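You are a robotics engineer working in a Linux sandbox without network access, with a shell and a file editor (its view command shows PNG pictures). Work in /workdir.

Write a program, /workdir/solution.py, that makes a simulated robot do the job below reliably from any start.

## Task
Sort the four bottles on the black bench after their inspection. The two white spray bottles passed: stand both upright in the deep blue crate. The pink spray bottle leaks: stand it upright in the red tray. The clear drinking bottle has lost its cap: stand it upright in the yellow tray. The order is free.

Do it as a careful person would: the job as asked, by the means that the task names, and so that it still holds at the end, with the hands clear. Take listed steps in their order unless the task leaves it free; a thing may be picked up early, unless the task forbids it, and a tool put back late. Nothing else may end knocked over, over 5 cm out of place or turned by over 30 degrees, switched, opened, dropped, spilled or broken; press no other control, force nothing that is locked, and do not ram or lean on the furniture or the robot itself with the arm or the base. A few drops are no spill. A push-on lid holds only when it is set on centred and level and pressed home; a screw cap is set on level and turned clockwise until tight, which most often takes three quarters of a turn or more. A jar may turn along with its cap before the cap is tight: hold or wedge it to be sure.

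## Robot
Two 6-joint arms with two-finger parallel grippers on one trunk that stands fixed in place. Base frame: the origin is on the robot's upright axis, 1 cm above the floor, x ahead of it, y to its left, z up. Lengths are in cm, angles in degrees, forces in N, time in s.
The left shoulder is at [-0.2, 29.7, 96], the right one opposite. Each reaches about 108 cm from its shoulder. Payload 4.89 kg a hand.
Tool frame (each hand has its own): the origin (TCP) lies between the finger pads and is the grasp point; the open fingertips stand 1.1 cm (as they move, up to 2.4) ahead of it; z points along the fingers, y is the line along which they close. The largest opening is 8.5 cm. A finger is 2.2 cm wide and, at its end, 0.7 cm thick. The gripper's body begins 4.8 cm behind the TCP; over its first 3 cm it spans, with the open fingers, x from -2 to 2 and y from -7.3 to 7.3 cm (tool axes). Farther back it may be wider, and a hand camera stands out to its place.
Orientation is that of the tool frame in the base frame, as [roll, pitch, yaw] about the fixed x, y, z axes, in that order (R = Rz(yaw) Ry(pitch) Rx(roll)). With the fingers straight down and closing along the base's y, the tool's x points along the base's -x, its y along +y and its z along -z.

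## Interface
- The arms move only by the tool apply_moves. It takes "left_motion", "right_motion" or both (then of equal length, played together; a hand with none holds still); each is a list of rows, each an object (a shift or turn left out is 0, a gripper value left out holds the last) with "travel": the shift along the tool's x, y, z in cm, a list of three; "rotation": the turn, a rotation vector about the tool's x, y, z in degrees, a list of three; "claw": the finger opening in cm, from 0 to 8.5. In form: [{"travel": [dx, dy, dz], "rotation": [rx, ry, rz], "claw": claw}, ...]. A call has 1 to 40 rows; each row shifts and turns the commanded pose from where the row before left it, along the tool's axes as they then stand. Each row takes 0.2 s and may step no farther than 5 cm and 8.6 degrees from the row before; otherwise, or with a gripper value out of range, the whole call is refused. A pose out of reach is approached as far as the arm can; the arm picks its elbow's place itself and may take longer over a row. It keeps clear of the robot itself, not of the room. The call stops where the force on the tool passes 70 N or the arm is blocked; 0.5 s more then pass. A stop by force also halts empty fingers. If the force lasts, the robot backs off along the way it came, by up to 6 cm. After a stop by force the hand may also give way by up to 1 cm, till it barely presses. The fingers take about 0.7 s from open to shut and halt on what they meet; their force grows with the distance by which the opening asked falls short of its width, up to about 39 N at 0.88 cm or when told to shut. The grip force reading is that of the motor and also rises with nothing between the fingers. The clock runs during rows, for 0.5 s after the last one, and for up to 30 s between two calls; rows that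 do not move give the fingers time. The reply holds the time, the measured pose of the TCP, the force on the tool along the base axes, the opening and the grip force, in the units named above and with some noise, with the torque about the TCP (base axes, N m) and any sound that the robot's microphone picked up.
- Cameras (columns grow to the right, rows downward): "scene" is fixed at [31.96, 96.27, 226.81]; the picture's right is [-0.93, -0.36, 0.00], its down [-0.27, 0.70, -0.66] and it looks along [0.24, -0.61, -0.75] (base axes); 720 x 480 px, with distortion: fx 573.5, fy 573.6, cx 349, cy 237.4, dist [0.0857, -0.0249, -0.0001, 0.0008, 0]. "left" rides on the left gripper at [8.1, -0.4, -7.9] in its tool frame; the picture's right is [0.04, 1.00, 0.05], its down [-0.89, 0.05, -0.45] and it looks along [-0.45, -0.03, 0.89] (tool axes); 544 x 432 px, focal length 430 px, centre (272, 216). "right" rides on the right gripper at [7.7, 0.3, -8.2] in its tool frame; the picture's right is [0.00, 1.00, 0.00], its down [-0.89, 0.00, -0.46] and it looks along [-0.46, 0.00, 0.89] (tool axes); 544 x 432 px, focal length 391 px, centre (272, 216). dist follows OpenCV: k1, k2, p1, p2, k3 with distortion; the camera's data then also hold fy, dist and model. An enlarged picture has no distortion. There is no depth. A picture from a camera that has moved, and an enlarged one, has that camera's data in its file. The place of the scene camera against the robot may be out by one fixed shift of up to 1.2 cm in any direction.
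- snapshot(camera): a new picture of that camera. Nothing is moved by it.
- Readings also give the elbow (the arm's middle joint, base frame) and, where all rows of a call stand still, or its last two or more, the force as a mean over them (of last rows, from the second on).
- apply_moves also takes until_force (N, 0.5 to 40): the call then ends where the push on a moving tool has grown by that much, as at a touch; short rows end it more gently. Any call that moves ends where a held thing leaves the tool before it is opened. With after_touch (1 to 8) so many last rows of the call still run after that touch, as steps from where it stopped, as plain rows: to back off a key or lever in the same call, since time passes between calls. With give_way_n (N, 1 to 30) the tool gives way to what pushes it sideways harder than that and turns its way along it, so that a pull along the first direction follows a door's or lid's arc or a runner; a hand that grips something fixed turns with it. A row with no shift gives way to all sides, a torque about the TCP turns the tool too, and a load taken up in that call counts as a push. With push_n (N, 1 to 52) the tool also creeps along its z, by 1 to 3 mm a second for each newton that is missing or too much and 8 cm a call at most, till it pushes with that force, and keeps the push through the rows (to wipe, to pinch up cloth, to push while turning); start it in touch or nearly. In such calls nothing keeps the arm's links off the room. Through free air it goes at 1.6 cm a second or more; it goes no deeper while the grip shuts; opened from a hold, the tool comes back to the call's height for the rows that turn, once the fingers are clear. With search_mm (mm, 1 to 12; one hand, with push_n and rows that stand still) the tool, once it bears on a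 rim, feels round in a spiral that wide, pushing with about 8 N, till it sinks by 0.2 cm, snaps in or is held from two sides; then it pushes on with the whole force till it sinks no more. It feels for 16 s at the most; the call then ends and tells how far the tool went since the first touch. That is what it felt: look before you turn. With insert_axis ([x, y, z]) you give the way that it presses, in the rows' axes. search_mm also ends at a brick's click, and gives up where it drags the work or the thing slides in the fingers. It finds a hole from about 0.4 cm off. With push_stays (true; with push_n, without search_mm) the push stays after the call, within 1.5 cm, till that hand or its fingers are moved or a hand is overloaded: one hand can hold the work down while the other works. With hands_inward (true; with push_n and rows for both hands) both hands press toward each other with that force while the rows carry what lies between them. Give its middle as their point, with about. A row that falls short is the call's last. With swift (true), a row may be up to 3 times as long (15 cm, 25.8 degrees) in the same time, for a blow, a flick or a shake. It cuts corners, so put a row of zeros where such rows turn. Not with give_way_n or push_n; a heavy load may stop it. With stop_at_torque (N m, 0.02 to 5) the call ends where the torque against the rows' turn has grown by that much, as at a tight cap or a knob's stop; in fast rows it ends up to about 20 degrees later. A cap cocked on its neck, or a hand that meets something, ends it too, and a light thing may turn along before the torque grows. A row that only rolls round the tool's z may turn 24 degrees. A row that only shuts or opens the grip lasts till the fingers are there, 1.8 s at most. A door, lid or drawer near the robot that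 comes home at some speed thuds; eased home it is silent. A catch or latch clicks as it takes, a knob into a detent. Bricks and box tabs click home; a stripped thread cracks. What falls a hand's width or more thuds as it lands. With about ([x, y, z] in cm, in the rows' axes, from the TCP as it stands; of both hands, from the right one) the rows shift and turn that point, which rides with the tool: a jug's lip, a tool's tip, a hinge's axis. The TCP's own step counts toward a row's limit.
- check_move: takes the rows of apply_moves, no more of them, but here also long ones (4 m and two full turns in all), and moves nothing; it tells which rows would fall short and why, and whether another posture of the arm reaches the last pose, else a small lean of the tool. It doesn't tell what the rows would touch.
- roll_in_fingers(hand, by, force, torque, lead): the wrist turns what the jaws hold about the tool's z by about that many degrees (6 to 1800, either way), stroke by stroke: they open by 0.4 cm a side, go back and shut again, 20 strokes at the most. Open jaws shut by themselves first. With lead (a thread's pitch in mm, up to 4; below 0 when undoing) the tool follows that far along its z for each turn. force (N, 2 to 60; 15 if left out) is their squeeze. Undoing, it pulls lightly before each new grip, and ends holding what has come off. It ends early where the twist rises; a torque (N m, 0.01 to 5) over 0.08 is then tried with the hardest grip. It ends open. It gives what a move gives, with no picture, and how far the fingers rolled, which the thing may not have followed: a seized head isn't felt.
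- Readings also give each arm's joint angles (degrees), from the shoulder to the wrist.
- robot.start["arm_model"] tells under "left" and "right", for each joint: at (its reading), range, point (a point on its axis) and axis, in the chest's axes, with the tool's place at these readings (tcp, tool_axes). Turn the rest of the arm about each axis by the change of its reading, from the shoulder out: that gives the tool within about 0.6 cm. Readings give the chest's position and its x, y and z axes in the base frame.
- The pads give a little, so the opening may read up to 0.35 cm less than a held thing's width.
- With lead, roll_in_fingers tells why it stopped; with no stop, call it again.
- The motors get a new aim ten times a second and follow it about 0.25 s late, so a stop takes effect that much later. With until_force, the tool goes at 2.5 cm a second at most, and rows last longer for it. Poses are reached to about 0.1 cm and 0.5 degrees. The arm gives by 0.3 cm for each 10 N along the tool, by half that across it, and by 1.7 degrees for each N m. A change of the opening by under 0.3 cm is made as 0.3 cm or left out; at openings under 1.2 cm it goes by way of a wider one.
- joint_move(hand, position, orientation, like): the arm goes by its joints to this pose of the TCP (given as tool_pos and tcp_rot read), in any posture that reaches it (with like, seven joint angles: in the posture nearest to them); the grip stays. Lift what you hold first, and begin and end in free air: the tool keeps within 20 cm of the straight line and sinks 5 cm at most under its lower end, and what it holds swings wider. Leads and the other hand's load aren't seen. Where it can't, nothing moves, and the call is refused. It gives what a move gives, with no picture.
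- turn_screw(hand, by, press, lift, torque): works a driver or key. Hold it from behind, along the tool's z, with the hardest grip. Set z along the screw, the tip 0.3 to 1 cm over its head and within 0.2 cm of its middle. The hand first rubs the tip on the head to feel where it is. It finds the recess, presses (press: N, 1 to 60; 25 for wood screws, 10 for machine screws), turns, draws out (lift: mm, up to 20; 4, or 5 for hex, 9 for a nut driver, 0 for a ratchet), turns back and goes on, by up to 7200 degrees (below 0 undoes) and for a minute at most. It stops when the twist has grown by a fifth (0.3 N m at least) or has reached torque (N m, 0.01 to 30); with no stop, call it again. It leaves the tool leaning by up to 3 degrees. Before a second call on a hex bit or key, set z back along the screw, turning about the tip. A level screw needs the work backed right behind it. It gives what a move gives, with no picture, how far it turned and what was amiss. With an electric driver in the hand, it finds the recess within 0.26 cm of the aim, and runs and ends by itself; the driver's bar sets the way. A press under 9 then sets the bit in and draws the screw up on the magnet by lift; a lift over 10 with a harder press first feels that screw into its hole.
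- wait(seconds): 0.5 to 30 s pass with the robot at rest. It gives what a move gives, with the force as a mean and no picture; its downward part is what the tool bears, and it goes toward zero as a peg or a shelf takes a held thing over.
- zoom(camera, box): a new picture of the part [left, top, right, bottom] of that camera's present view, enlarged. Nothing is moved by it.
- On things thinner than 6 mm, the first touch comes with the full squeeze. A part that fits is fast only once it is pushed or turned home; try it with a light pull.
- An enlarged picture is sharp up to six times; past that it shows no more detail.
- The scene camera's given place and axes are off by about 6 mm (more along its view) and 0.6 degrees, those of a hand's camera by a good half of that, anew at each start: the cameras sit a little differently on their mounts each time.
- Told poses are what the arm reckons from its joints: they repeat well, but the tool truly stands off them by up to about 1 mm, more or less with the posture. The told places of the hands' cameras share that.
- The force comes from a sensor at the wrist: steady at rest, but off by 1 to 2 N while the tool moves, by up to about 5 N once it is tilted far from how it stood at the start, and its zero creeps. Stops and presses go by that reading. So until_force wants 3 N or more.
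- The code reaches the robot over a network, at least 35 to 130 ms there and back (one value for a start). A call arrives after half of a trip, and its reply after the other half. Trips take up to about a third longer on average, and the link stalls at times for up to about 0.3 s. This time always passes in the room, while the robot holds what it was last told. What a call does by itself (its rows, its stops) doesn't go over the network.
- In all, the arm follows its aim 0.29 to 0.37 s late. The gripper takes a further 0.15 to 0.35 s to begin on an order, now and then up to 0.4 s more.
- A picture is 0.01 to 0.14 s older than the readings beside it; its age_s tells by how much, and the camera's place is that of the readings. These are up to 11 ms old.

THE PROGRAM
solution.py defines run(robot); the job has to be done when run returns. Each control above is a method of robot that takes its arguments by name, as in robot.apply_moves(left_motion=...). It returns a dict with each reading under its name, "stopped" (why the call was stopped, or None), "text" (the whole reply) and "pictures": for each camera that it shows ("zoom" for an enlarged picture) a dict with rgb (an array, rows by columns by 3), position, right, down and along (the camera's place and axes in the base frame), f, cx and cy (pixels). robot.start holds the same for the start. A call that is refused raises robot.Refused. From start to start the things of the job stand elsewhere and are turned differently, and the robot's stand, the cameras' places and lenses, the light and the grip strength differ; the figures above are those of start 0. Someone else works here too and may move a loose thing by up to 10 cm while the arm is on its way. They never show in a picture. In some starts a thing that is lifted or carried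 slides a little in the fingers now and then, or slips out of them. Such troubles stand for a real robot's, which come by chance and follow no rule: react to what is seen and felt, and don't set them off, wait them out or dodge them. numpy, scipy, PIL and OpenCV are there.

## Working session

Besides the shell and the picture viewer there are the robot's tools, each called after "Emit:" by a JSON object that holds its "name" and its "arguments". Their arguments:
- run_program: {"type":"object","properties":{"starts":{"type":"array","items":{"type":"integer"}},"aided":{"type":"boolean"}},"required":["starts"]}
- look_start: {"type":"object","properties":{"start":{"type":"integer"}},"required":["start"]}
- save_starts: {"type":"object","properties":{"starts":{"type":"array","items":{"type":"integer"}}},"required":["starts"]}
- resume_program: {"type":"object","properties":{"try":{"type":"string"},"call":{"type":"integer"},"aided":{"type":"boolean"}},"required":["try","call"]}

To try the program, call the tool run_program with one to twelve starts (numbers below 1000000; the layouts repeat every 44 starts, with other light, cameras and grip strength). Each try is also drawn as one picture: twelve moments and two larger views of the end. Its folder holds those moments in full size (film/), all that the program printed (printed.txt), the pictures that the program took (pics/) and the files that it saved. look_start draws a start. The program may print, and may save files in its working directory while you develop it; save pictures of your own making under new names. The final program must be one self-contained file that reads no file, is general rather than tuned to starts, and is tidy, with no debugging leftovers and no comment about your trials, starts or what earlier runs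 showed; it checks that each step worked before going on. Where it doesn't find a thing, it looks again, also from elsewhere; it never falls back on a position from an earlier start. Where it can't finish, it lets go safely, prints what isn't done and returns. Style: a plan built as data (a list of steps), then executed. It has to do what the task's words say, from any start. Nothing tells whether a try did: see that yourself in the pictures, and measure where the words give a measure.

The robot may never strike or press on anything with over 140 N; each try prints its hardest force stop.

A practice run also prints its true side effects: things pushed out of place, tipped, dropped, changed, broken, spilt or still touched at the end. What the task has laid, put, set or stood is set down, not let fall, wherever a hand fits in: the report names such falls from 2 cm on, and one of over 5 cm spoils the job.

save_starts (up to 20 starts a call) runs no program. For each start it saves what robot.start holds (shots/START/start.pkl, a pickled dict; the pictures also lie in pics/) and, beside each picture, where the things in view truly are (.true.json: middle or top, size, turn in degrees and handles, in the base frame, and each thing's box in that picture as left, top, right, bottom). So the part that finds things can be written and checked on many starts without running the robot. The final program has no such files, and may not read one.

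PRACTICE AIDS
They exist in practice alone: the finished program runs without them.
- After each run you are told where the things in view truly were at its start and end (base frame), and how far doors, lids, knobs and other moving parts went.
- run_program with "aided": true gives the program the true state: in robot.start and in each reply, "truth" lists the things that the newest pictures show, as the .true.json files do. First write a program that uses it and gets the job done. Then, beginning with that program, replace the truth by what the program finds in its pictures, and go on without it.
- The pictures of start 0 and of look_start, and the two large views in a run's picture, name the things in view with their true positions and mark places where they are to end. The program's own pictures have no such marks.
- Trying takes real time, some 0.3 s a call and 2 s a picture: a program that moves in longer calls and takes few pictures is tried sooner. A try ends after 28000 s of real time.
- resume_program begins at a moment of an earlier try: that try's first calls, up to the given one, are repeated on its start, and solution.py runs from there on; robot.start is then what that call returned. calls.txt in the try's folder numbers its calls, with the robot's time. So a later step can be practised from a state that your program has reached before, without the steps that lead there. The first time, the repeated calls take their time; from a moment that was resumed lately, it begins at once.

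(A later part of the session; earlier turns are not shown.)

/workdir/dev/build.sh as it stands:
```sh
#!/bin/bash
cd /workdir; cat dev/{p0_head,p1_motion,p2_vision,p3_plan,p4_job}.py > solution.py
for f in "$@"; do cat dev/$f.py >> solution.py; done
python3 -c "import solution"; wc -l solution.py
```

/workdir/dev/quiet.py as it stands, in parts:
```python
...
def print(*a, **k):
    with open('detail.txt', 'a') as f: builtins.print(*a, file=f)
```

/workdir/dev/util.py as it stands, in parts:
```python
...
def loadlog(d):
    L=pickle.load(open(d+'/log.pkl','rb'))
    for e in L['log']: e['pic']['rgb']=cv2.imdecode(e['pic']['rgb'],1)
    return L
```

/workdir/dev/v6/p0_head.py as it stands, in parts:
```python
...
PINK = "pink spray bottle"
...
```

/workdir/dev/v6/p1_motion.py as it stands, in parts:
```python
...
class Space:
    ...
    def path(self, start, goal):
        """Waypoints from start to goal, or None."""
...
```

```bash
cd /workdir; cat dev/press.py; python3 dev/press.py runs/035_start*; cat runs/035_start85/detail.txt | cut -c1-170; grep -n -B8 -A6 "search" runs/034_start39/detail.txt | cut -c1-170 | head -40
```

```text
import glob,pickle,os,re,sys,collections
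kinds=collections.Counter(); n=0
for d in sys.argv[1:]:
    if not os.path.exists(d+'/log.pkl'): continue
    try: L=pickle.load(open(d+'/log.pkl','rb'))
    except Exception: continue
    n+=1; last=None
    for i,e in enumerate(L['log']):
        t=e.get('r',{}).get('text','')
        for l in t.splitlines():
            if not re.match(r'(left|right)_|clock|chest|(left|right) joints',l): kinds[re.sub(r'[-\d.]+','#',l)[:150]]+=1
        m=re.search(r'hardest[^\n]*',t)
        if m and m.group()!=last: last=m.group(); print(d,i,e.get('tag'),e['r']['clock'],last)
print(n)
for k,v in kinds.most_common(): print(v,k)
10
78 head pan, tilt: [#, #]
66 stopped in row # (left hand): the force on the tool changed by as much as was asked; the commanded pose now lies on the row's line, as far along as th
50 stopped in row # (right hand): the force on the tool changed by as much as was asked; the commanded pose now lies on the row's line, as far along as t
plan () 0.0 cpu 0.0 missing ['pink', 'w-or', 'w-tl', 'clear', 'crate', 'red', 'yel'] []
survey () 71.7 cpu 8.4 missing [] []
plan () 71.7 cpu 27.1 missing [] []
pink right h19.1 turn90 tilt23 az 36>60 [ 95. -35.  99.] cost 5.5 lean 0.0
   approach 110.1 pic 25 gap 4.72 F [-0.9, 3.4, 2.3] h 1.9 
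   grip 115.3 pic 25 gap 3.09 F [-1.4, 4.4, 2.9] h -0.1 
   lift 118.3 pic 25 gap 3.32 F [-0.6, 3.1, -5.4] h 7.4 
   carry 125.8 pic 26 gap 3.23 F [-2.5, 4.2, -7.3] h 12.9 
   set_down 131.4 pic 26 gap 3.23 F [-2.8, 4.1, -5.5] h 2.5 
   straighten 136.0 pic 30 gap 3.23 F [-2.5, 4.7, -5.3] h 2.4  t20
   release 146.5 pic 30 gap 4.68 F [-1.9, 4.1, 0.3] h 4.4 
   confirm 146.5 pic 32 gap 4.68 F [-1.9, 4.1, 0.3] h 4.4 
clear left h19.8 turn0 tilt36 az -15>-45 [64. 10. 99.] cost 15.0 lean 0.0
   approach 161.1 pic 35 gap 7.03 F [-0.4, -1.5, 0.2] h 3.0 
   grip 166.6 pic 35 gap 2.73 F [-0.6, -1.8, -0.1] h -0.0 
   lift 169.0 pic 35 gap 2.73 F [-0.1, -1.9, -5.5] h 4.5 
   carry 174.8 pic 36 gap 2.73 F [-1.8, -0.7, -4.7] h 10.0 
   set_down 180.1 pic 36 gap 2.73 F [-1.3, -1.5, -3.0] h 0.3 
   release 190.1 pic 36 gap 7.03 F [-1.9, -1.6, 0.1] h 6.2 
   confirm 190.1 pic 38 gap 7.03 F [-1.9, -1.6, 0.1] h 6.2 
w-or right h19.1 turn90 tilt16 az 11>0 [ 60. -15.  99.] cost 1.4 lean 0.0
   approach 202.5 pic 41 gap 4.68 F [-0.1, 3.5, 4.9] h 1.3 
   grip 208.3 pic 41 gap 3.04 F [-0.1, 4.6, 5.1] h -0.1 
   lift 211.3 pic 41 gap 3.04 F [0.1, 3.5, -3.4] h 7.4 
   carry 215.8 pic 42 gap 3.04 F [0.5, 3.3, -2.8] h 7.6 
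   set_down 220.2 pic 42 gap 3.0 F [0.2, 3.1, 1.4] h 0.2 
   straighten 220.2 pic 44 gap 3.0 F [0.2, 3.1, 1.4] h 0.2  t16
   release 230.3 pic 44 gap 4.72 F [1.0, 3.1, 5.0] h 2.8 
   confirm 230.3 pic 46 gap 4.72 F [1.0, 3.1, 5.0] h 2.8 
w-or left h19.1 turn90 tilt30 az 0>-45 [90. 35. 99.] cost 7.0 lean 0.0
   approach 244.7 pic 49 gap 4.77 F [0.7, -1.1, 0.1] h 2.4 
   grip 250.0 pic 49 gap 3.13 F [0.0, -1.2, 0.5] h -0.0 
   lift 253.0 pic 49 gap 3.28 F [1.0, -1.7, -8.0] h 7.3 
   carry 263.3 pic 50 gap 3.32 F [-2.6, -1.0, -7.3] h 25.1 
   set_down 269.0 pic 50 gap 3.32 F [-2.3, -1.1, -8.0] h 25.0 
plan () 269.0 cpu 0.1 missing ['crate'] []
   carry 279.1 pic 51 gap 3.32 F [-0.6, -1.4, -7.5] h 7.6 
   set_down 282.2 pic 51 gap 3.32 F [-1.2, -2.2, -4.8] h 3.3 
   straighten 282.2 pic 53 gap 3.32 F [-1.2, -2.2, -4.8] h 3.3  t30
   release 297.9 pic 53 gap 4.68 F [-1.2, -1.4, 0.5] h 4.4 
   confirm 297.9 pic 55 gap 4.68 F [-1.2, -1.4, 0.5] h 4.4 
plan () 297.9 cpu 0.0 missing ['crate'] []
search ('blue crate',) 312.8 cpu 0.1 missing [] [('crate', array([84.5, 43.6, 98.5]), 0, -34)]
plan () 312.8 cpu 8.1 missing [] []
w-or left h19.1 turn90 tilt30 az -29>-45 [90. 35. 99.] cost 7.9 lean 0.0
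   approach 330.2 pic 62 gap 4.72 F [-1.1, -0.8, 0.4] h 2.5 
   grip 335.7 pic 62 gap 3.13 F [-2.8, -2.9, 0.8] h -0.0 
   lift 338.7 pic 62 gap 3.13 F [-1.5, -1.6, -7.7] h 7.4 
   carry 343.5 pic 62 gap 4.68 F [-1.6, -1.3, 0.4] h 8.4 
plan () 343.5 cpu 0.0 missing ['w-or'] []
search ('white spray bottle with the orange collar',) 363.8 cpu 0.3 missing [] [('w-or', array([84.5, -0.9, 98.5]), 0, -31)]
plan () 363.8 cpu 8.5 missing [] []
w-or right h19.1 turn90 tilt16 az -4>0 [ 60. -15.  99.] cost 1.4 lean 0.0
   approach 381.7 pic 69 gap 4.72 F [0.1, 3.0, 5.7] h 1.3 
   grip 386.9 pic 69 gap 3.04 F [0.3, 4.6, 5.8] h -0.0 
   lift 389.9 pic 69 gap 3.04 F [0.9, 2.7, -2.6] h 7.5 
   carry 394.8 pic 70 gap 3.04 F [0.6, 3.3, -2.6] h 7.6 
   set_down 399.2 pic 70 gap 3.04 F [1.4, 3.7, 1.9] h -0.0 
   straighten 399.2 pic 72 gap 3.04 F [1.4, 3.7, 1.9] h -0.0  t16
   release 409.4 pic 72 gap 4.77 F [0.6, 3.2, 5.0] h 2.8 
   confirm 409.4 pic 74 gap 4.77 F [0.6, 3.2, 5.0] h 2.8 
w-or left h19.1 turn90 tilt37 az 0>-15 [91. 42. 99.] cost 7.1 lean 0.0
   approach 423.2 pic 77 gap 4.68 F [0.7, -1.1, -0.4] h 2.9 
   grip 428.7 pic 77 gap 3.15 F [0.5, -2.9, 0.9] h -0.0 
   lift 431.7 pic 77 gap 3.15 F [0.4, -2.1, -7.9] h 7.5 
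   carry 444.4 pic 78 gap 3.15 F [-0.6, -2.1, -7.7] h 25.3 
   set_down 455.8 pic 78 gap 3.13 F [0.2, -1.6, -4.8] h 0.5 
   straighten 460.0 pic 82 gap 3.13 F [-0.2, -1.2, -4.2] h 0.5  t34
   release 470.4 pic 82 gap 4.68 F [0.1, -1.6, 0.0] h 6.4 
   confirm 470.4 pic 84 gap 4.68 F [0.1, -1.6, 0.0] h 6.4 
w-tl right h19.1 turn90 tilt23 az 102>0 [ 65. -25.  99.] cost 1.8 lean 0.0
   approach 482.3 pic 87 gap 4.77 F [-5.8, 5.1, -1.7] h 1.9 
   grip 487.7 pic 87 gap 3.04 F [-6.9, 4.4, -1.8] h -0.0 
   lift 490.7 pic 87 gap 3.32 F [-5.9, 5.2, -9.9] h 7.4 
   carry 498.0 pic 88 gap 3.32 F [0.8, 2.6, -3.5] h 7.5 
   set_down 501.6 pic 88 gap 3.32 F [0.7, 2.1, 0.6] h 2.1 
   straighten 506.0 pic 92 gap 3.28 F [0.8, 2.1, 1.1] h 2.1  t18
   release 516.9 pic 92 gap 4.77 F [0.7, 2.7, 4.4] h 4.0 
   confirm 516.9 pic 94 gap 4.77 F [0.7, 2.7, 4.4] h 4.0 
w-tl left h19.1 turn90 tilt30 az 0>45 [79. 52. 99.] cost 6.5 lean 0.0
   approach 528.7 pic 97 gap 4.68 F [-0.1, -1.7, 0.8] h 2.5 
   grip 534.5 pic 97 gap 3.13 F [0.3, -2.4, 0.1] h -0.1 
   lift 537.5 pic 97 gap 3.04 F [0.3, -2.1, -8.4] h 7.4 
   carry 550.0 pic 98 gap 3.04 F [2.3, -1.4, -8.5] h 24.8 
   set_down 561.0 pic 98 gap 3.04 F [2.7, -1.3, -7.0] h 0.8 
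   straighten 565.4 pic 102 gap 3.04 F [2.5, -0.8, -6.6] h 0.8  t26
   release 575.9 pic 102 gap 4.68 F [2.6, -1.1, -0.5] h 5.4 
   confirm 575.9 pic 104 gap 4.68 F [2.6, -1.1, -0.5] h 5.4 
plan () 575.9 cpu 0.0 missing [] []
plan () 598.0 cpu 0.0 missing [] []
1-plan () 0.0 cpu 0.0 missing ['pink', 'w-or', 'w-tl', 'clear', 'crate', 'red', 'yel'] []
2-survey () 68.3 cpu 9.5 missing [] []
3-plan () 68.3 cpu 17.8 missing [] []
4-pink right h19.1 turn90 tilt30 az 75>0 [84.  7. 98.] cost 4.7 lean 0.0
5-   approach 102.5 pic 24 gap 4.72 F [-0.6, -1.0, 3.9] h 5.0 
6-plan () 102.5 cpu 0.0 missing ['pink'] []
7:search ('pink spray bottle',) 126.3 cpu 0.3 missing [] [('pink', array([58.5, -1. , 98.1]), 0, 92)]
8-plan () 126.3 cpu 12.4 missing [] []
9-pink left h19.1 turn90 tilt30 az -104>0 [84.  7. 98.] cost 4.8 lean 0.0
10-   approach 152.2 pic 31 gap 4.72 F [1.7, 0.2, 3.1] h 2.6 
11-   grip 157.4 pic 31 gap 3.11 F [3.6, 0.0, 2.6] h -0.1 
12-   lift 160.3 pic 31 gap 3.11 F [1.8, 0.0, -5.6] h 7.4 
13-   carry 168.5 pic 32 gap 3.11 F [0.5, 1.8, -6.0] h 13.0 
--
25-   release 229.0 pic 42 gap 4.69 F [-0.2, 3.6, -0.5] h 5.4 
26-   confirm 229.0 pic 44 gap 4.69 F [-0.2, 3.6, -0.5] h 5.4 
27-w-or left h19.1 turn90 tilt30 az -45>-45 [87. 32. 98.] cost 8.7 lean 0.0
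28-   approach 237.5 pic 47 gap 4.69 F [0.9, 1.2, 3.4] h 2.5 
29-   grip 243.0 pic 47 gap 3.08 F [1.1, 1.7, 3.3] h -0.1 
30-   lift 245.9 pic 47 gap 3.08 F [1.4, 1.0, -5.0] h 7.3 
31-   carry 252.4 pic 47 gap 4.69 F [1.2, 1.0, 3.4] h 9.4 
32-plan () 252.4 cpu 0.0 missing ['w-or'] []
33:search ('white spray bottle with the orange collar',) 270.6 cpu 0.2 missing [] [('w-or', array([62.6,  1.7, 98. ]), 0, 4)]
34-plan () 270.6 cpu 1.0 missing [] []
35-clear right h19.8 turn0 tilt36 az 30>0 [ 96. -46.  98.] cost 15.0 lean 0.0
36-   approach 279.8 pic 54 gap 7.0 F [-1.2, -3.0, 1.3] h 3.0 
37-   grip 285.2 pic 54 gap 2.73 F [-2.5, -2.4, 1.4] h 0.2 
38-   lift 287.5 pic 54 gap 2.73 F [-1.6, -3.3, -4.3] h 4.6 
39-   carry 292.0 pic 55 gap 2.59 F [-1.8, -3.6, -6.7] h 10.0 
```

```bash
cd /workdir; awk '$0 ~ /26[0-9]\./' runs/035_start85/calls.txt | cut -c1-260 | head -12; python3 - <<'E'
exec(open('/workdir/dev/vlib.py').read())
L=loadlog('runs/034_start39'); G=L['log']
for i in (22,23,29,30): print(i,G[i]['tag'],G[i]['belief'].get(PINK,{}).get('foot'))
L=loadlog('runs/035_start85'); G=L['log']
for i in (49,50,51,52): print(i,G[i]['tag'],G[i]['cam'],G[i]['r']['left_tool_pos'],G[i]['r']['left_tcp_rot'])
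E
ls runs/035_start85 runs/035_start85/film
```

```text
118 261.9 s apply_moves
119 263.3 s apply_moves
120 263.5 s snapshot
121 266.8 s apply_moves
122 269.0 s apply_moves
22 approach [58.5  -1.01 98.07]
23 approach [58.5  -1.01 98.07]
29 approach [58.48 -0.98 98.1 ]
30 approach [58.53 -1.06 98.02]
49 carry scene [89.17, 35.53, 143.04] [-179.8, 60.1, 135.2]
50 carry scene [69.49, -9.78, 125.61] [180.0, 59.9, 150.1]
51 straighten left [69.51, -9.74, 121.27] [-180.0, 60.1, 150.1]
52 straighten scene [69.51, -9.74, 121.27] [-180.0, 60.1, 150.1]
runs/035_start85:
calls.txt
detail.txt
film
film.png
log.pkl
pics
printed.txt
solution.py

runs/035_start85/film:
00_0s.png
01_49s.png
02_126s.png
03_169s.png
04_231s.png
05_298s.png
06_380s.png
07_444s.png
08_471s.png
09_506s.png
10_561s.png
11_598s.png
```

```bash
cd /workdir; python3 - <<'E'
import glob,re,os
S={'pink spray bottle':'pink','white spray bottle with the orange collar':'w-or','white spray bottle with the teal collar':'w-tl','clear drinking bottle':'clear'}
for d in sorted(glob.glob('runs/*/detail.txt')):
    T=open(d).read().splitlines(); P=open(os.path.dirname(d)+'/printed.txt').read()
    last={}; cur=None
    for l in T:
        m=re.match(r'(pink|w-or|w-tl|clear) (left|right)',l)
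        if m: cur=m.group(1)
        m=re.match(r'   (\w+) ',l)
        if m and cur and m.group(1) not in('approach',): last[cur]=l
    for b,l in last.items():
        if 'confirm' not in l: print(d[5:-11],b,l.strip()[:90],'| done' if 'All four' in P else '| NOT')
E
cat runs/03[0-5]*/printed.txt | sed 's/the [a-z ]*bottle\( with the [a-z]* collar\)\?/B/' | sort | uniq -c | sort -rn; ls -d runs/03[0-5]* | wc -l
```

```text
011_start13 pink release 172.7 pic 36 gap 4.67 F [0.9, 0.4, 3.0] | done
011_start9 clear carry 232.5 pic 43 gap 7.08 F [0.1, 1.8, -0.3] | NOT
012_start1 clear set_down 812.2 pic 138 gap 2.51 F [-0.8, -0.2, -4.9] h 10.1 | NOT
013_start2 clear release 439.7 pic 68 gap 8.52 F [-0.2, 0.0, -1.3] h 3.0 | NOT
017_start2 pink lift 162.8 pic 31 gap 3.08 F [-2.0, -0.8, -7.4] h 7.6 | NOT
017_start3 pink lift 114.1 pic 25 gap 3.15 F [0.9, -0.9, -6.5] h 7.2 | NOT
017_start4 pink lift 153.1 pic 31 gap 3.24 F [1.6, 0.8, -6.9] h 7.4 | NOT
017_start6 pink lift 149.2 pic 31 gap 3.08 F [-0.8, 0.3, -8.9] h 7.2 | NOT
017_start8 pink lift 96.4 pic 25 gap 3.25 F [-2.2, -0.7, -9.1] h 7.4 | NOT
018_start4 w-or carry 128.7 pic 25 gap 8.5 F [0.1, 0.5, -0.3] h 8.8 | NOT
018_start6 w-tl carry 127.7 pic 25 gap 8.48 F [0.3, 0.0, -0.8] h 8.9 | NOT
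020_start22 w-or carry 111.0 pic 25 gap 4.72 F [-0.7, -0.2, -0.8] h 11.8 | NOT
020_start68 w-tl carry 300.3 pic 55 gap 6.99 F [-2.1, -2.6, 2.9] h 26.4 | NOT
025_start97 w-or carry 115.4 pic 25 gap 4.72 F [2.8, -5.2, 2.1] h 13.6 off [ 10.9  -3.7 -13.8] tilt 91 h -0 | NOT
     46 All four bottles stand where they belong.
     10 Setback in step 'carry': B slipped out of the fingers
      8 Setback in step 'approach': B is not where it should be
      6 Setback in step 'lift': B slipped out of the fingers
      3 Setback in step 'swing': B slipped out of the fingers
      3 Setback in step 'approach': B did not stay in place
      2 Setback in step 'set_down': B did not land at the height of its place
      2 Setback in step 'carry': B did not stay in place
      2 Not done: B does not stand in the blue crate.
      1 [ 37.42 105.22 120.03 119.6   20.9 ] [3.   1.99 2.42 3.47 1.83] 6.4 []
      1 [ 37.39 105.21 119.64 119.6   20.9 ] [2.64 1.59 2.04 3.14 1.56] 6.1 []
      1 [ 37.38 105.23 120.45 119.53  20.7 ] [3.27 2.28 2.7  3.71 2.06] 6.5 []
      1 [ 37.37 105.23 120.24 120.12  21.3 ] [3.43 2.47 2.89 3.89 2.21] 6.5 []
      1 [ 37.37 105.22 119.47 120.09  21.1 ] [2.63 1.59 2.07 3.19 1.57] 6.6 []
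      1 [ 37.35 105.29 119.89 119.6   20.9 ] [2.86 1.83 2.27 3.34 1.79] 6.6 []
      1 [ 37.34 105.31 120.67 120.09  21.4 ] [3.87 2.94 3.33 4.28 2.62] 6.6 []
      1 [ 37.34 105.18 119.42 119.49  21.09] [2.52 1.45 1.88 2.96 1.49] 6.2 ['the left forearm leant on something, up to 13 N']
      1 Setback in step 'confirm': B is not where it should be
49
```

```bash
cd /workdir; dev/build.sh; awk 'length>120' solution.py | wc -l; python3 -m pyflakes solution.py 2>&1 | head; grep -n -i -E "open\(|pickle|truth|debug|todo|trial|earlier|start [0-9]" solution.py; mkdir -p dev/v7; cp dev/p[0-4]_*.py solution.py dev/v7/; md5sum solution.py; diff dev/v6/solution.py solution.py
```

```text
1888 solution.py
0
python3.13: No module named pyflakes
1b6979b41b177826c6a9d187c3e1df05  solution.py
934c934
<             standing &= distance > 3.0
---
>             standing &= distance > (4.5 if thing.name in GOALS else 3.0)
1131,1132c1131,1135
<     def strain_at(self, hand, name, grip, feet, azimuths):
<         """How awkward it is to take or leave the bottle, by foot and azimuth; infinite if impossible."""
---
>     def strain_at(self, hand, name, grip, feet, azimuths, beside=()):
>         """How awkward it is to take or leave the bottle, by foot and azimuth; infinite if impossible.
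> 
>         The boxes that the bottle already stands beside can be in the way of the hand only.
>         """
1137a1141
>         laden.blocks = [box for box in laden.blocks if box not in beside]
1170c1174,1177
<         best = [[min(zip(self.strain_at(hand, name, grip, bottle.foot[None], grip.azimuths(bottle))[0],
---
>         cover = bottle_spheres(bottle)
>         beside = [box for box in self.bench.clutter + blocks_without(self.things, name)
>                   if np.min(block_distance(cover[:, :3], [box]) - cover[:, 3]) < 2 * LEAST_ROOM]
>         best = [[min(zip(self.strain_at(hand, name, grip, bottle.foot[None], grip.azimuths(bottle), beside)[0],
1403a1411
> SURVEYS_WHEN_STUCK = 3
1507a1516,1517
>         if left and self.surveys < SURVEYS_WHEN_STUCK:
>             return survey_steps(self.arms, SURVEY_OFFSETS[self.surveys])
```

Emit:
{"name": "run_program", "arguments": {"starts": [147,150,153,156,159,162,165,168,171,177,180,186]}}

```text
start 147: the program ran to its end; ended at 540 s after 247 calls; force stops 0; side effects: none; picture: runs/036_start147/film.png
truly, at the start (base frame, cm): spray bottle middle [48.3, -29.0, 111.2], turned -174.0 degrees; parts tray middle [78.6, -64.1, 100.5], turned -113.0 degrees; spray bottle middle [70.4, -27.5, 111.2], turned 159.0 degrees; grey tote middle [80.9, 35.4, 107.2], turned 30.0 degrees; spray bottle middle [63.0, -44.8, 111.2], turned -13.0 degrees; water bottle middle [94.6, 7.9, 108.4], turned -17.0 degrees; parts tray middle [56.6, -0.5, 100.5], turned -14.0 degrees; spray bottle trigger middle [51.9, -28.7, 120.2], turned to -0.0 degrees (shut 0.0, open 20.0); third spray bottle trigger middle [59.5, -44.0, 120.2], turned to -0.0 degrees (shut 0.0, open 20.0); second spray bottle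 trigger middle [73.8, -28.8, 120.2], turned to -0.0 degrees (shut 0.0, open 20.0)
truly, at the end (base frame, cm): spray bottle middle [78.3, -64.7, 111.6], turned 110.0 degrees; parts tray middle [78.6, -64.1, 100.5], turned -113.0 degrees; spray bottle middle [69.5, 35.2, 111.6], turned 31.0 degrees; grey tote middle [80.9, 35.4, 107.2], turned 30.0 degrees; spray bottle middle [85.3, 38.2, 111.6], turned 114.0 degrees; water bottle middle [54.5, -0.1, 108.8], turned -49.0 degrees; parts tray middle [56.6, -0.5, 100.5], turned -14.0 degrees
truly, parts that move: spray bottle trigger turns from 0 (shut) to 20 (open) degrees: -0 at the start, -0 to -0 on the way, -0 at the end; third spray bottle trigger turns from 0 (shut) to 20 (open) degrees: -0 at the start, -0 to -0 on the way, -0 at the end; second spray bottle trigger turns from 0 (shut) to 20 (open) degrees: -0 at the start, -0 to -0 on the way, -0 at the end
Setback in step 'carry': the white spray bottle with the orange collar slipped out of the fingers
All four bottles stand where they belong.

start 150: the program ran to its end; ended at 513 s after 260 calls; force stops 0; side effects: none; picture: runs/036_start150/film.png
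truly, at the start (base frame, cm): spray bottle middle [62.4, -22.0, 110.6], turned 54.0 degrees; parts tray middle [83.5, -34.5, 99.9], turned 96.0 degrees; spray bottle middle [77.1, -6.1, 110.6], turned -30.0 degrees; grey tote middle [64.0, 41.0, 106.4], turned -159.0 degrees; spray bottle middle [42.8, -18.4, 110.6], turned 14.0 degrees; water bottle middle [97.6, 10.0, 107.8], turned 17.0 degrees; parts tray middle [51.0, 1.5, 99.9], turned 107.0 degrees; third spray bottle trigger middle [39.3, -19.3, 119.6], turned to -0.0 degrees (shut 0.0, open 20.0); spray bottle trigger middle [60.2, -25.0, 119.6], turned to -0.0 degrees (shut 0.0, open 20.0)
truly, at the end (base frame, cm): spray bottle middle [83.3, -34.7, 111.0], turned 59.0 degrees; parts tray middle [83.5, -34.5, 99.9], turned 96.0 degrees; spray bottle middle [76.1, 38.9, 111.0], turned 44.0 degrees; grey tote middle [64.0, 41.0, 106.4], turned -159.0 degrees; spray bottle middle [59.7, 33.2, 111.0], turned 50.0 degrees; water bottle middle [51.8, -0.4, 108.2], turned 2.0 degrees; parts tray middle [51.0, 1.5, 99.9], turned 107.0 degrees; third spray bottle trigger middle [57.4, 30.4, 120.1], turned to -0.0 degrees (shut 0.0, open 20.0); tool holder middle [40.6, -57.5, 105.0], turned -45.0 degrees
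truly, parts that move: third spray bottle trigger turns from 0 (shut) to 20 (open) degrees: -0 at the start, -0 to -0 on the way, -0 at the end; spray bottle trigger turns from 0 (shut) to 20 (open) degrees: -0 at the start, -0 to -0 on the way, -0 at the end; second spray bottle trigger turns from 0 (shut) to 20 (open) degrees: -0 at the start, -0 to -0 on the way, -0 at the end
Setback in step 'lift': the white spray bottle with the orange collar slipped out of the fingers
Setback in step 'withdraw': the arm fell short
Setback in step 'withdraw': the arm fell short
Setback in step 'withdraw': the arm fell short
Setback in step 'withdraw': the arm fell short
Setback in step 'withdraw': the arm fell short
Setback in step 'withdraw': the arm fell short
Setback in step 'withdraw': the arm fell short
Setback in step 'withdraw': the arm fell short
Setback in step 'withdraw': the arm fell short
Setback in step 'withdraw': the arm fell short
Setback in step 'withdraw': the arm fell short
Setback in step 'withdraw': the arm fell short
Setback in step 'withdraw': the arm fell short
Setback in step 'withdraw': the arm fell short
Setback in step 'withdraw': the arm fell short
Setback in step 'withdraw': the arm fell short
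Setback in step 'withdraw': the arm fell short
Setback in step 'withdraw': the arm fell short
Setback in step 'withdraw': the arm fell short
Setback in step 'withdraw': the arm fell short
Setback in step 'withdraw': the arm fell short
All four bottles stand where they belong.

start 153: the program ran to its end; ended at 1190 s after 477 calls; force stops 0; side effects: spray cleaner tipped; tote s12 was pushed out of place; picture: runs/036_start153/film.png
truly, at the start (base frame, cm): spray bottle middle [60.3, -16.2, 111.0], turned -166.0 degrees; parts tray middle [54.9, 2.0, 100.2], turned -6.0 degrees; spray bottle middle [62.2, -45.6, 111.0], turned 101.0 degrees; grey tote middle [53.1, 37.1, 106.2], turned 83.0 degrees; spray bottle middle [73.1, 1.3, 111.0], turned 13.0 degrees; water bottle middle [75.0, -25.1, 108.1], turned -25.0 degrees; parts tray middle [85.1, -61.3, 100.2], turned -52.0 degrees; spray bottle trigger middle [63.9, -15.4, 120.0], turned to -0.0 degrees (shut 0.0, open 20.0); second spray bottle trigger middle [62.9, -49.2, 120.0], turned to -0.0 degrees (shut 0.0, open 20.0); tool holder middle [48.9, -52.9, 105.1], turned -67.0 degrees; third spray bottle trigger middle [69.6, 0.5, 120.0], turned to -0.0 degrees (shut 0.0, open 20.0); tool holder middle [49.5, -62.6, 105.3], turned -139.0 degrees
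truly, at the end (base frame, cm): spray bottle middle [54.9, 1.8, 111.4], turned 167.0 degrees; parts tray middle [54.9, 2.0, 100.2], turned -6.0 degrees; spray bottle middle [73.9, -38.0, 102.1], turned 67.0 degrees; grey tote middle [53.1, 37.1, 106.2], turned 83.0 degrees; spray bottle middle [52.2, 31.1, 111.4], turned 11.0 degrees; water bottle middle [79.0, -53.3, 108.5], turned -55.0 degrees; parts tray middle [80.0, -54.8, 100.2], turned -53.0 degrees; third spray bottle trigger middle [48.6, 30.4, 120.4], turned to -0.0 degrees (shut 0.0, open 20.0)
truly, parts that move: spray bottle trigger turns from 0 (shut) to 20 (open) degrees: -0 at the start, -0 to -0 on the way, -0 at the end; second spray bottle trigger turns from 0 (shut) to 20 (open) degrees: -0 at the start, -0 to -0 on the way, -0 at the end; third spray bottle trigger turns from 0 (shut) to 20 (open) degrees: -0 at the start, -0 to -0 on the way, -0 at the end
Setback in step 'carry': the white spray bottle with the orange collar slipped out of the fingers
Setback in step 'approach': the yellow tray did not stay in place
Not done: the white spray bottle with the orange collar does not stand in the blue crate.

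start 156: the program ran to its end; ended at 363 s after 165 calls; force stops 0; side effects: none; picture: runs/036_start156/film.png
truly, at the start (base frame, cm): spray bottle middle [69.0, -29.4, 111.7], turned 171.0 degrees; parts tray middle [93.7, -43.8, 101.0], turned -80.0 degrees; spray bottle middle [69.0, -41.3, 111.7], turned -130.0 degrees; grey tote middle [81.2, 10.4, 107.8], turned -2.0 degrees; spray bottle middle [59.6, -60.0, 111.7], turned 6.0 degrees; water bottle middle [99.1, -19.6, 108.9], turned 134.0 degrees; parts tray middle [49.2, -9.7, 101.0], turned -87.0 degrees; third spray bottle trigger middle [56.0, -60.4, 120.7], turned to -0.0 degrees (shut 0.0, open 20.0)
truly, at the end (base frame, cm): spray bottle middle [92.3, -43.9, 112.1], turned 75.0 degrees; parts tray middle [93.7, -43.8, 101.0], turned -80.0 degrees; spray bottle middle [86.3, 16.5, 112.1], turned -93.0 degrees; grey tote middle [81.2, 10.4, 107.8], turned -2.0 degrees; spray bottle middle [68.6, 4.5, 112.1], turned 91.0 degrees; water bottle middle [49.3, -11.7, 109.3], turned 149.0 degrees; parts tray middle [49.2, -9.7, 101.0], turned -87.0 degrees
truly, parts that move: third spray bottle trigger turns from 0 (shut) to 20 (open) degrees: -0 at the start, -0 to -0 on the way, -0 at the end; spray bottle trigger turns from 0 (shut) to 20 (open) degrees: -0 at the start, -0 to -0 on the way, -0 at the end; second spray bottle trigger turns from 0 (shut) to 20 (open) degrees: -0 at the start, -0 to -0 on the way, -0 at the end
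All four bottles stand where they belong.

start 159: the program ran to its end; ended at 367 s after 176 calls; force stops 0; side effects: none; picture: runs/036_start159/film.png
truly, at the start (base frame, cm): spray bottle middle [48.4, -38.9, 110.9], turned 48.0 degrees; parts tray middle [88.0, -32.5, 100.2], turned 112.0 degrees; spray bottle middle [51.7, -19.1, 110.9], turned -160.0 degrees; grey tote middle [85.5, 31.9, 106.2], turned -7.0 degrees; spray bottle middle [76.2, 8.8, 110.9], turned -120.0 degrees; water bottle middle [73.9, -3.5, 108.1], turned 63.0 degrees; parts tray middle [51.2, 8.8, 100.2], turned -164.0 degrees; second spray bottle trigger middle [55.2, -17.9, 119.9], turned to -0.0 degrees (shut 0.0, open 20.0); spray bottle trigger middle [46.0, -41.6, 119.9], turned to -0.0 degrees (shut 0.0, open 20.0); third spray bottle trigger middle [78.0, 12.0, 119.9], turned to -0.0 degrees (shut 0.0, open 20.0)
truly, at the end (base frame, cm): spray bottle middle [87.9, -32.6, 111.3], turned 59.0 degrees; parts tray middle [88.0, -32.5, 100.2], turned 112.0 degrees; spray bottle middle [77.2, 25.7, 111.3], turned -163.0 degrees; grey tote middle [85.5, 31.9, 106.2], turned -7.0 degrees; spray bottle middle [92.5, 31.3, 111.3], turned -107.0 degrees; water bottle middle [53.4, 9.4, 108.5], turned 63.0 degrees; parts tray middle [51.2, 8.8, 100.2], turned -164.0 degrees
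truly, parts that move: second spray bottle trigger turns from 0 (shut) to 20 (open) degrees: -0 at the start, -0 to -0 on the way, -0 at the end; spray bottle trigger turns from 0 (shut) to 20 (open) degrees: -0 at the start, -0 to -0 on the way, -0 at the end; third spray bottle trigger turns from 0 (shut) to 20 (open) degrees: -0 at the start, -0 to -0 on the way, -0 at the end
Setback in step 'approach': the pink spray bottle is not where it should be
All four bottles stand where they belong.

start 162: the program ran to its end; ended at 414 s after 184 calls; force stops 0; side effects: none; picture: runs/036_start162/film.png
truly, at the start (base frame, cm): spray bottle middle [64.4, -9.0, 110.7], turned -14.0 degrees; parts tray middle [65.2, -23.8, 100.0], turned -9.0 degrees; spray bottle middle [57.3, -41.5, 110.7], turned 174.0 degrees; grey tote middle [88.7, 26.0, 106.1], turned 72.0 degrees; spray bottle middle [48.1, -30.0, 110.7], turned 89.0 degrees; water bottle middle [96.6, -21.4, 107.9], turned 148.0 degrees; parts tray middle [48.4, 19.3, 100.0], turned -114.0 degrees; third spray bottle trigger middle [48.0, -33.7, 119.7], turned to -0.0 degrees (shut 0.0, open 20.0); spray bottle trigger middle [60.8, -8.1, 119.7], turned to -0.0 degrees (shut 0.0, open 20.0); second spray bottle trigger middle [60.9, -41.8, 119.7], turned to -0.0 degrees (shut 0.0, open 20.0)
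truly, at the end (base frame, cm): spray bottle middle [65.1, -23.2, 111.1], turned -13.0 degrees; parts tray middle [65.2, -23.8, 100.0], turned -9.0 degrees; spray bottle middle [84.5, 14.0, 111.1], turned 16.0 degrees; grey tote middle [88.7, 26.0, 106.1], turned 72.0 degrees; spray bottle middle [92.3, 37.2, 111.1], turned 122.0 degrees; water bottle middle [49.2, 21.2, 108.3], turned -167.0 degrees; parts tray middle [48.4, 19.3, 100.0], turned -114.0 degrees
truly, parts that move: third spray bottle trigger turns from 0 (shut) to 20 (open) degrees: -0 at the start, -0 to -0 on the way, -0 at the end; spray bottle trigger turns from 0 (shut) to 20 (open) degrees: -0 at the start, -0 to -0 on the way, -0 at the end; second spray bottle trigger turns from 0 (shut) to 20 (open) degrees: -0 at the start, -0 to -0 on the way, -0 at the end
All four bottles stand where they belong.

start 165: the program ran to its end; ended at 584 s after 275 calls; force stops 0; side effects: none; picture: runs/036_start165/film.png
truly, at the start (base frame, cm): spray bottle middle [64.6, -54.4, 112.4], turned -13.0 degrees; parts tray middle [80.0, -31.2, 101.7], turned 59.0 degrees; spray bottle middle [74.9, -8.3, 112.4], turned -62.0 degrees; grey tote middle [91.1, 32.4, 108.0], turned -175.0 degrees; spray bottle middle [51.8, -18.5, 112.4], turned -118.0 degrees; water bottle middle [92.5, 9.3, 109.6], turned -120.0 degrees; parts tray middle [56.1, 6.4, 101.7], turned -14.0 degrees; third spray bottle trigger middle [53.5, -15.3, 121.5], turned to -0.0 degrees (shut 0.0, open 20.0); second spray bottle trigger middle [73.2, -5.1, 121.5], turned to -0.0 degrees (shut 0.0, open 20.0)
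truly, at the end (base frame, cm): spray bottle middle [80.0, -31.3, 112.8], turned 57.0 degrees; parts tray middle [80.0, -31.2, 101.7], turned 59.0 degrees; spray bottle middle [89.5, 38.7, 112.8], turned -64.0 degrees; grey tote middle [91.1, 32.4, 108.0], turned -175.0 degrees; spray bottle middle [84.3, 26.2, 112.8], turned -145.0 degrees; water bottle middle [58.1, 6.0, 110.0], turned -134.0 degrees; parts tray middle [56.1, 6.4, 101.7], turned -14.0 degrees; tool holder middle [50.8, -58.9, 106.8], turned -107.0 degrees
truly, parts that move: third spray bottle trigger turns from 0 (shut) to 20 (open) degrees: -0 at the start, -0 to -0 on the way, -0 at the end; second spray bottle trigger turns from 0 (shut) to 20 (open) degrees: -0 at the start, -0 to -0 on the way, -0 at the end; spray bottle trigger turns from 0 (shut) to 20 (open) degrees: -0 at the start, -0 to -0 on the way, -0 at the end
Setback in step 'carry': the white spray bottle with the orange collar slipped out of the fingers
All four bottles stand where they belong.

start 168: the program ran to its end; ended at 350 s after 159 calls; force stops 0; side effects: none; picture: runs/036_start168/film.png
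truly, at the start (base frame, cm): spray bottle middle [62.9, -16.7, 111.3], turned 77.0 degrees; parts tray middle [87.9, -55.6, 100.6], turned -164.0 degrees; spray bottle middle [49.2, -21.6, 111.3], turned -77.0 degrees; grey tote middle [92.5, 32.4, 107.1], turned -72.0 degrees; spray bottle middle [69.5, -28.4, 111.3], turned -111.0 degrees; water bottle middle [85.0, -2.8, 108.5], turned -104.0 degrees; parts tray middle [57.8, 19.3, 100.6], turned 146.0 degrees; second spray bottle trigger middle [48.4, -18.1, 120.3], turned to -0.0 degrees (shut 0.0, open 20.0); spray bottle trigger middle [62.1, -20.3, 120.3], turned to -0.0 degrees (shut 0.0, open 20.0); third spray bottle trigger middle [70.8, -25.0, 120.3], turned to -0.0 degrees (shut 0.0, open 20.0)
truly, at the end (base frame, cm): spray bottle middle [86.2, -56.3, 111.7], turned 147.0 degrees; parts tray middle [87.9, -55.6, 100.6], turned -164.0 degrees; spray bottle middle [95.9, 45.6, 111.7], turned 105.0 degrees; grey tote middle [92.5, 32.4, 107.1], turned -72.0 degrees; spray bottle middle [82.0, 41.5, 111.7], turned -77.0 degrees; water bottle middle [59.5, 18.1, 108.9], turned -104.0 degrees; parts tray middle [57.8, 19.3, 100.6], turned 146.0 degrees
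truly, parts that move: second spray bottle trigger turns from 0 (shut) to 20 (open) degrees: -0 at the start, -0 to -0 on the way, -0 at the end; spray bottle trigger turns from 0 (shut) to 20 (open) degrees: -0 at the start, -0 to -0 on the way, -0 at the end; third spray bottle trigger turns from 0 (shut) to 20 (open) degrees: -0 at the start, -0 to -0 on the way, -0 at the end
All four bottles stand where they belong.

start 171: the program ran to its end; ended at 311 s after 137 calls; force stops 0; side effects: none; picture: runs/036_start171/film.png
truly, at the start (base frame, cm): spray bottle middle [58.3, -0.9, 111.6], turned -15.0 degrees; parts tray middle [84.0, 6.8, 100.8], turned -125.0 degrees; spray bottle middle [68.5, -36.4, 111.6], turned 45.0 degrees; grey tote middle [89.1, 38.5, 107.5], turned -17.0 degrees; spray bottle middle [81.8, -18.4, 111.6], turned 78.0 degrees; water bottle middle [102.1, -24.9, 108.7], turned -91.0 degrees; parts tray middle [95.9, -46.3, 100.8], turned 131.0 degrees; spray bottle trigger middle [54.8, 0.0, 120.6], turned to -0.0 degrees (shut 0.0, open 20.0); second spray bottle trigger middle [66.0, -39.0, 120.6], turned to -0.0 degrees (shut 0.0, open 20.0)
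truly, at the end (base frame, cm): spray bottle middle [84.0, 7.0, 112.0], turned -86.0 degrees; parts tray middle [84.0, 6.8, 100.8], turned -125.0 degrees; spray bottle middle [86.6, 32.1, 112.0], turned 45.0 degrees; grey tote middle [89.1, 38.5, 107.5], turned -17.0 degrees; spray bottle middle [85.0, 46.1, 112.0], turned 136.0 degrees; water bottle middle [94.5, -44.8, 109.1], turned -121.0 degrees; parts tray middle [95.9, -46.3, 100.8], turned 131.0 degrees
truly, parts that move: spray bottle trigger turns from 0 (shut) to 20 (open) degrees: -0 at the start, -0 to -0 on the way, -0 at the end; second spray bottle trigger turns from 0 (shut) to 20 (open) degrees: -0 at the start, -0 to -0 on the way, -0 at the end; third spray bottle trigger turns from 0 (shut) to 20 (open) degrees: -0 at the start, -0 to -0 on the way, -0 at the end
All four bottles stand where they belong.

start 177: the program ran to its end; ended at 356 s after 161 calls; force stops 0; side effects: none; picture: runs/036_start177/film.png
truly, at the start (base frame, cm): spray bottle middle [64.5, -7.2, 112.2], turned 49.0 degrees; parts tray middle [48.2, 24.4, 101.5], turned -87.0 degrees; spray bottle middle [43.8, -18.0, 112.2], turned -157.0 degrees; grey tote middle [82.4, 43.7, 108.1], turned 174.0 degrees; spray bottle middle [73.7, -30.2, 112.2], turned -58.0 degrees; water bottle middle [97.4, 5.8, 109.4], turned 168.0 degrees; parts tray middle [89.8, -26.4, 101.5], turned 82.0 degrees; second spray bottle trigger middle [47.2, -16.6, 121.2], turned to -0.0 degrees (shut 0.0, open 20.0); spray bottle trigger middle [62.1, -10.0, 121.2], turned to -0.0 degrees (shut 0.0, open 20.0); third spray bottle trigger middle [71.8, -27.1, 121.2], turned to -0.0 degrees (shut 0.0,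 open 20.0)
truly, at the end (base frame, cm): spray bottle middle [48.3, 24.3, 112.6], turned 105.0 degrees; parts tray middle [48.2, 24.4, 101.5], turned -87.0 degrees; spray bottle middle [87.5, 38.1, 112.6], turned -139.0 degrees; grey tote middle [82.4, 43.7, 108.1], turned 174.0 degrees; spray bottle middle [82.9, 48.8, 112.6], turned 120.0 degrees; water bottle middle [89.6, -26.6, 109.8], turned 107.0 degrees; parts tray middle [89.8, -26.4, 101.5], turned 82.0 degrees; tool holder middle [44.6, -58.1, 106.8], turned -114.0 degrees; spray bottle trigger middle [49.2, 20.8, 121.7], turned to -0.0 degrees (shut 0.0, open 20.0)
truly, parts that move: second spray bottle trigger turns from 0 (shut) to 20 (open) degrees: -0 at the start, -0 to -0 on the way, -0 at the end; spray bottle trigger turns from 0 (shut) to 20 (open) degrees: -0 at the start, -0 to -0 on the way, -0 at the end; third spray bottle trigger turns from 0 (shut) to 20 (open) degrees: -0 at the start, -0 to -0 on the way, -0 at the end
All four bottles stand where they belong.

start 180: the program ran to its end; ended at 395 s after 179 calls; force stops 0; side effects: none; picture: runs/036_start180/film.png
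truly, at the start (base frame, cm): spray bottle middle [82.2, -42.1, 111.0], turned -132.0 degrees; parts tray middle [94.1, -18.7, 100.3], turned 30.0 degrees; spray bottle middle [73.5, -1.7, 111.0], turned 15.0 degrees; grey tote middle [79.8, 37.1, 106.2], turned -3.0 degrees; spray bottle middle [51.5, -11.5, 111.0], turned 107.0 degrees; water bottle middle [94.4, 3.4, 108.2], turned -128.0 degrees; parts tray middle [68.1, 10.6, 100.3], turned 16.0 degrees; third spray bottle trigger middle [52.6, -15.0, 120.1], turned to -0.0 degrees (shut 0.0, open 20.0); second spray bottle trigger middle [69.9, -2.6, 120.1], turned to -0.0 degrees (shut 0.0, open 20.0)
truly, at the end (base frame, cm): spray bottle middle [94.0, -18.6, 111.4], turned -119.0 degrees; parts tray middle [94.1, -18.7, 100.3], turned 30.0 degrees; spray bottle middle [85.5, 30.1, 111.4], turned 31.0 degrees; grey tote middle [79.8, 37.1, 106.2], turned -3.0 degrees; spray bottle middle [72.5, 31.1, 111.4], turned 15.0 degrees; water bottle middle [65.8, 10.0, 108.6], turned -113.0 degrees; parts tray middle [68.1, 10.6, 100.3], turned 16.0 degrees
truly, parts that move: third spray bottle trigger turns from 0 (shut) to 20 (open) degrees: -0 at the start, -0 to -0 on the way, -0 at the end; second spray bottle trigger turns from 0 (shut) to 20 (open) degrees: -0 at the start, -0 to -0 on the way, -0 at the end; spray bottle trigger turns from 0 (shut) to 20 (open) degrees: -0 at the start, -0 to -0 on the way, -0 at the end
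All four bottles stand where they belong.

start 186: the program ran to its end; ended at 294 s after 137 calls; force stops 0; side effects: none; picture: runs/036_start186/film.png
truly, at the start (base frame, cm): spray bottle middle [62.7, -38.7, 111.5], turned -138.0 degrees; parts tray middle [70.6, -13.1, 100.7], turned 128.0 degrees; spray bottle middle [69.4, 10.6, 111.5], turned -163.0 degrees; grey tote middle [88.6, 58.1, 107.3], turned 152.0 degrees; spray bottle middle [50.1, -16.9, 111.5], turned 17.0 degrees; water bottle middle [95.5, 2.1, 108.6], turned 112.0 degrees; parts tray middle [49.3, 44.5, 100.7], turned 165.0 degrees; third spray bottle trigger middle [46.6, -17.9, 120.5], turned to -0.0 degrees (shut 0.0, open 20.0); spray bottle trigger middle [65.4, -36.3, 120.5], turned to -0.0 degrees (shut 0.0, open 20.0); tool holder middle [46.0, -29.5, 105.6], turned -114.0 degrees; second spray bottle trigger middle [72.9, 11.7, 120.5], turned to -0.0 degrees (shut 0.0, open 20.0)
truly, at the end (base frame, cm): spray bottle middle [69.3, -10.9, 111.9], turned -91.0 degrees; parts tray middle [70.6, -13.1, 100.7], turned 128.0 degrees; spray bottle middle [75.9, 57.8, 111.9], turned -33.0 degrees; grey tote middle [88.6, 58.1, 107.3], turned 152.0 degrees; spray bottle middle [82.4, 69.5, 111.9], turned 150.0 degrees; water bottle middle [51.3, 44.0, 109.0], turned 173.0 degrees; parts tray middle [49.3, 44.5, 100.7], turned 165.0 degrees; tool holder middle [46.1, -59.7, 106.2], turned -69.0 degrees
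truly, parts that move: third spray bottle trigger turns from 0 (shut) to 20 (open) degrees: -0 at the start, -0 to -0 on the way, -0 at the end; spray bottle trigger turns from 0 (shut) to 20 (open) degrees: -0 at the start, -0 to -0 on the way, -0 at the end; second spray bottle trigger turns from 0 (shut) to 20 (open) degrees: -0 at the start, -0 to -0 on the way, -0 at the end
All four bottles stand where they belong.
```

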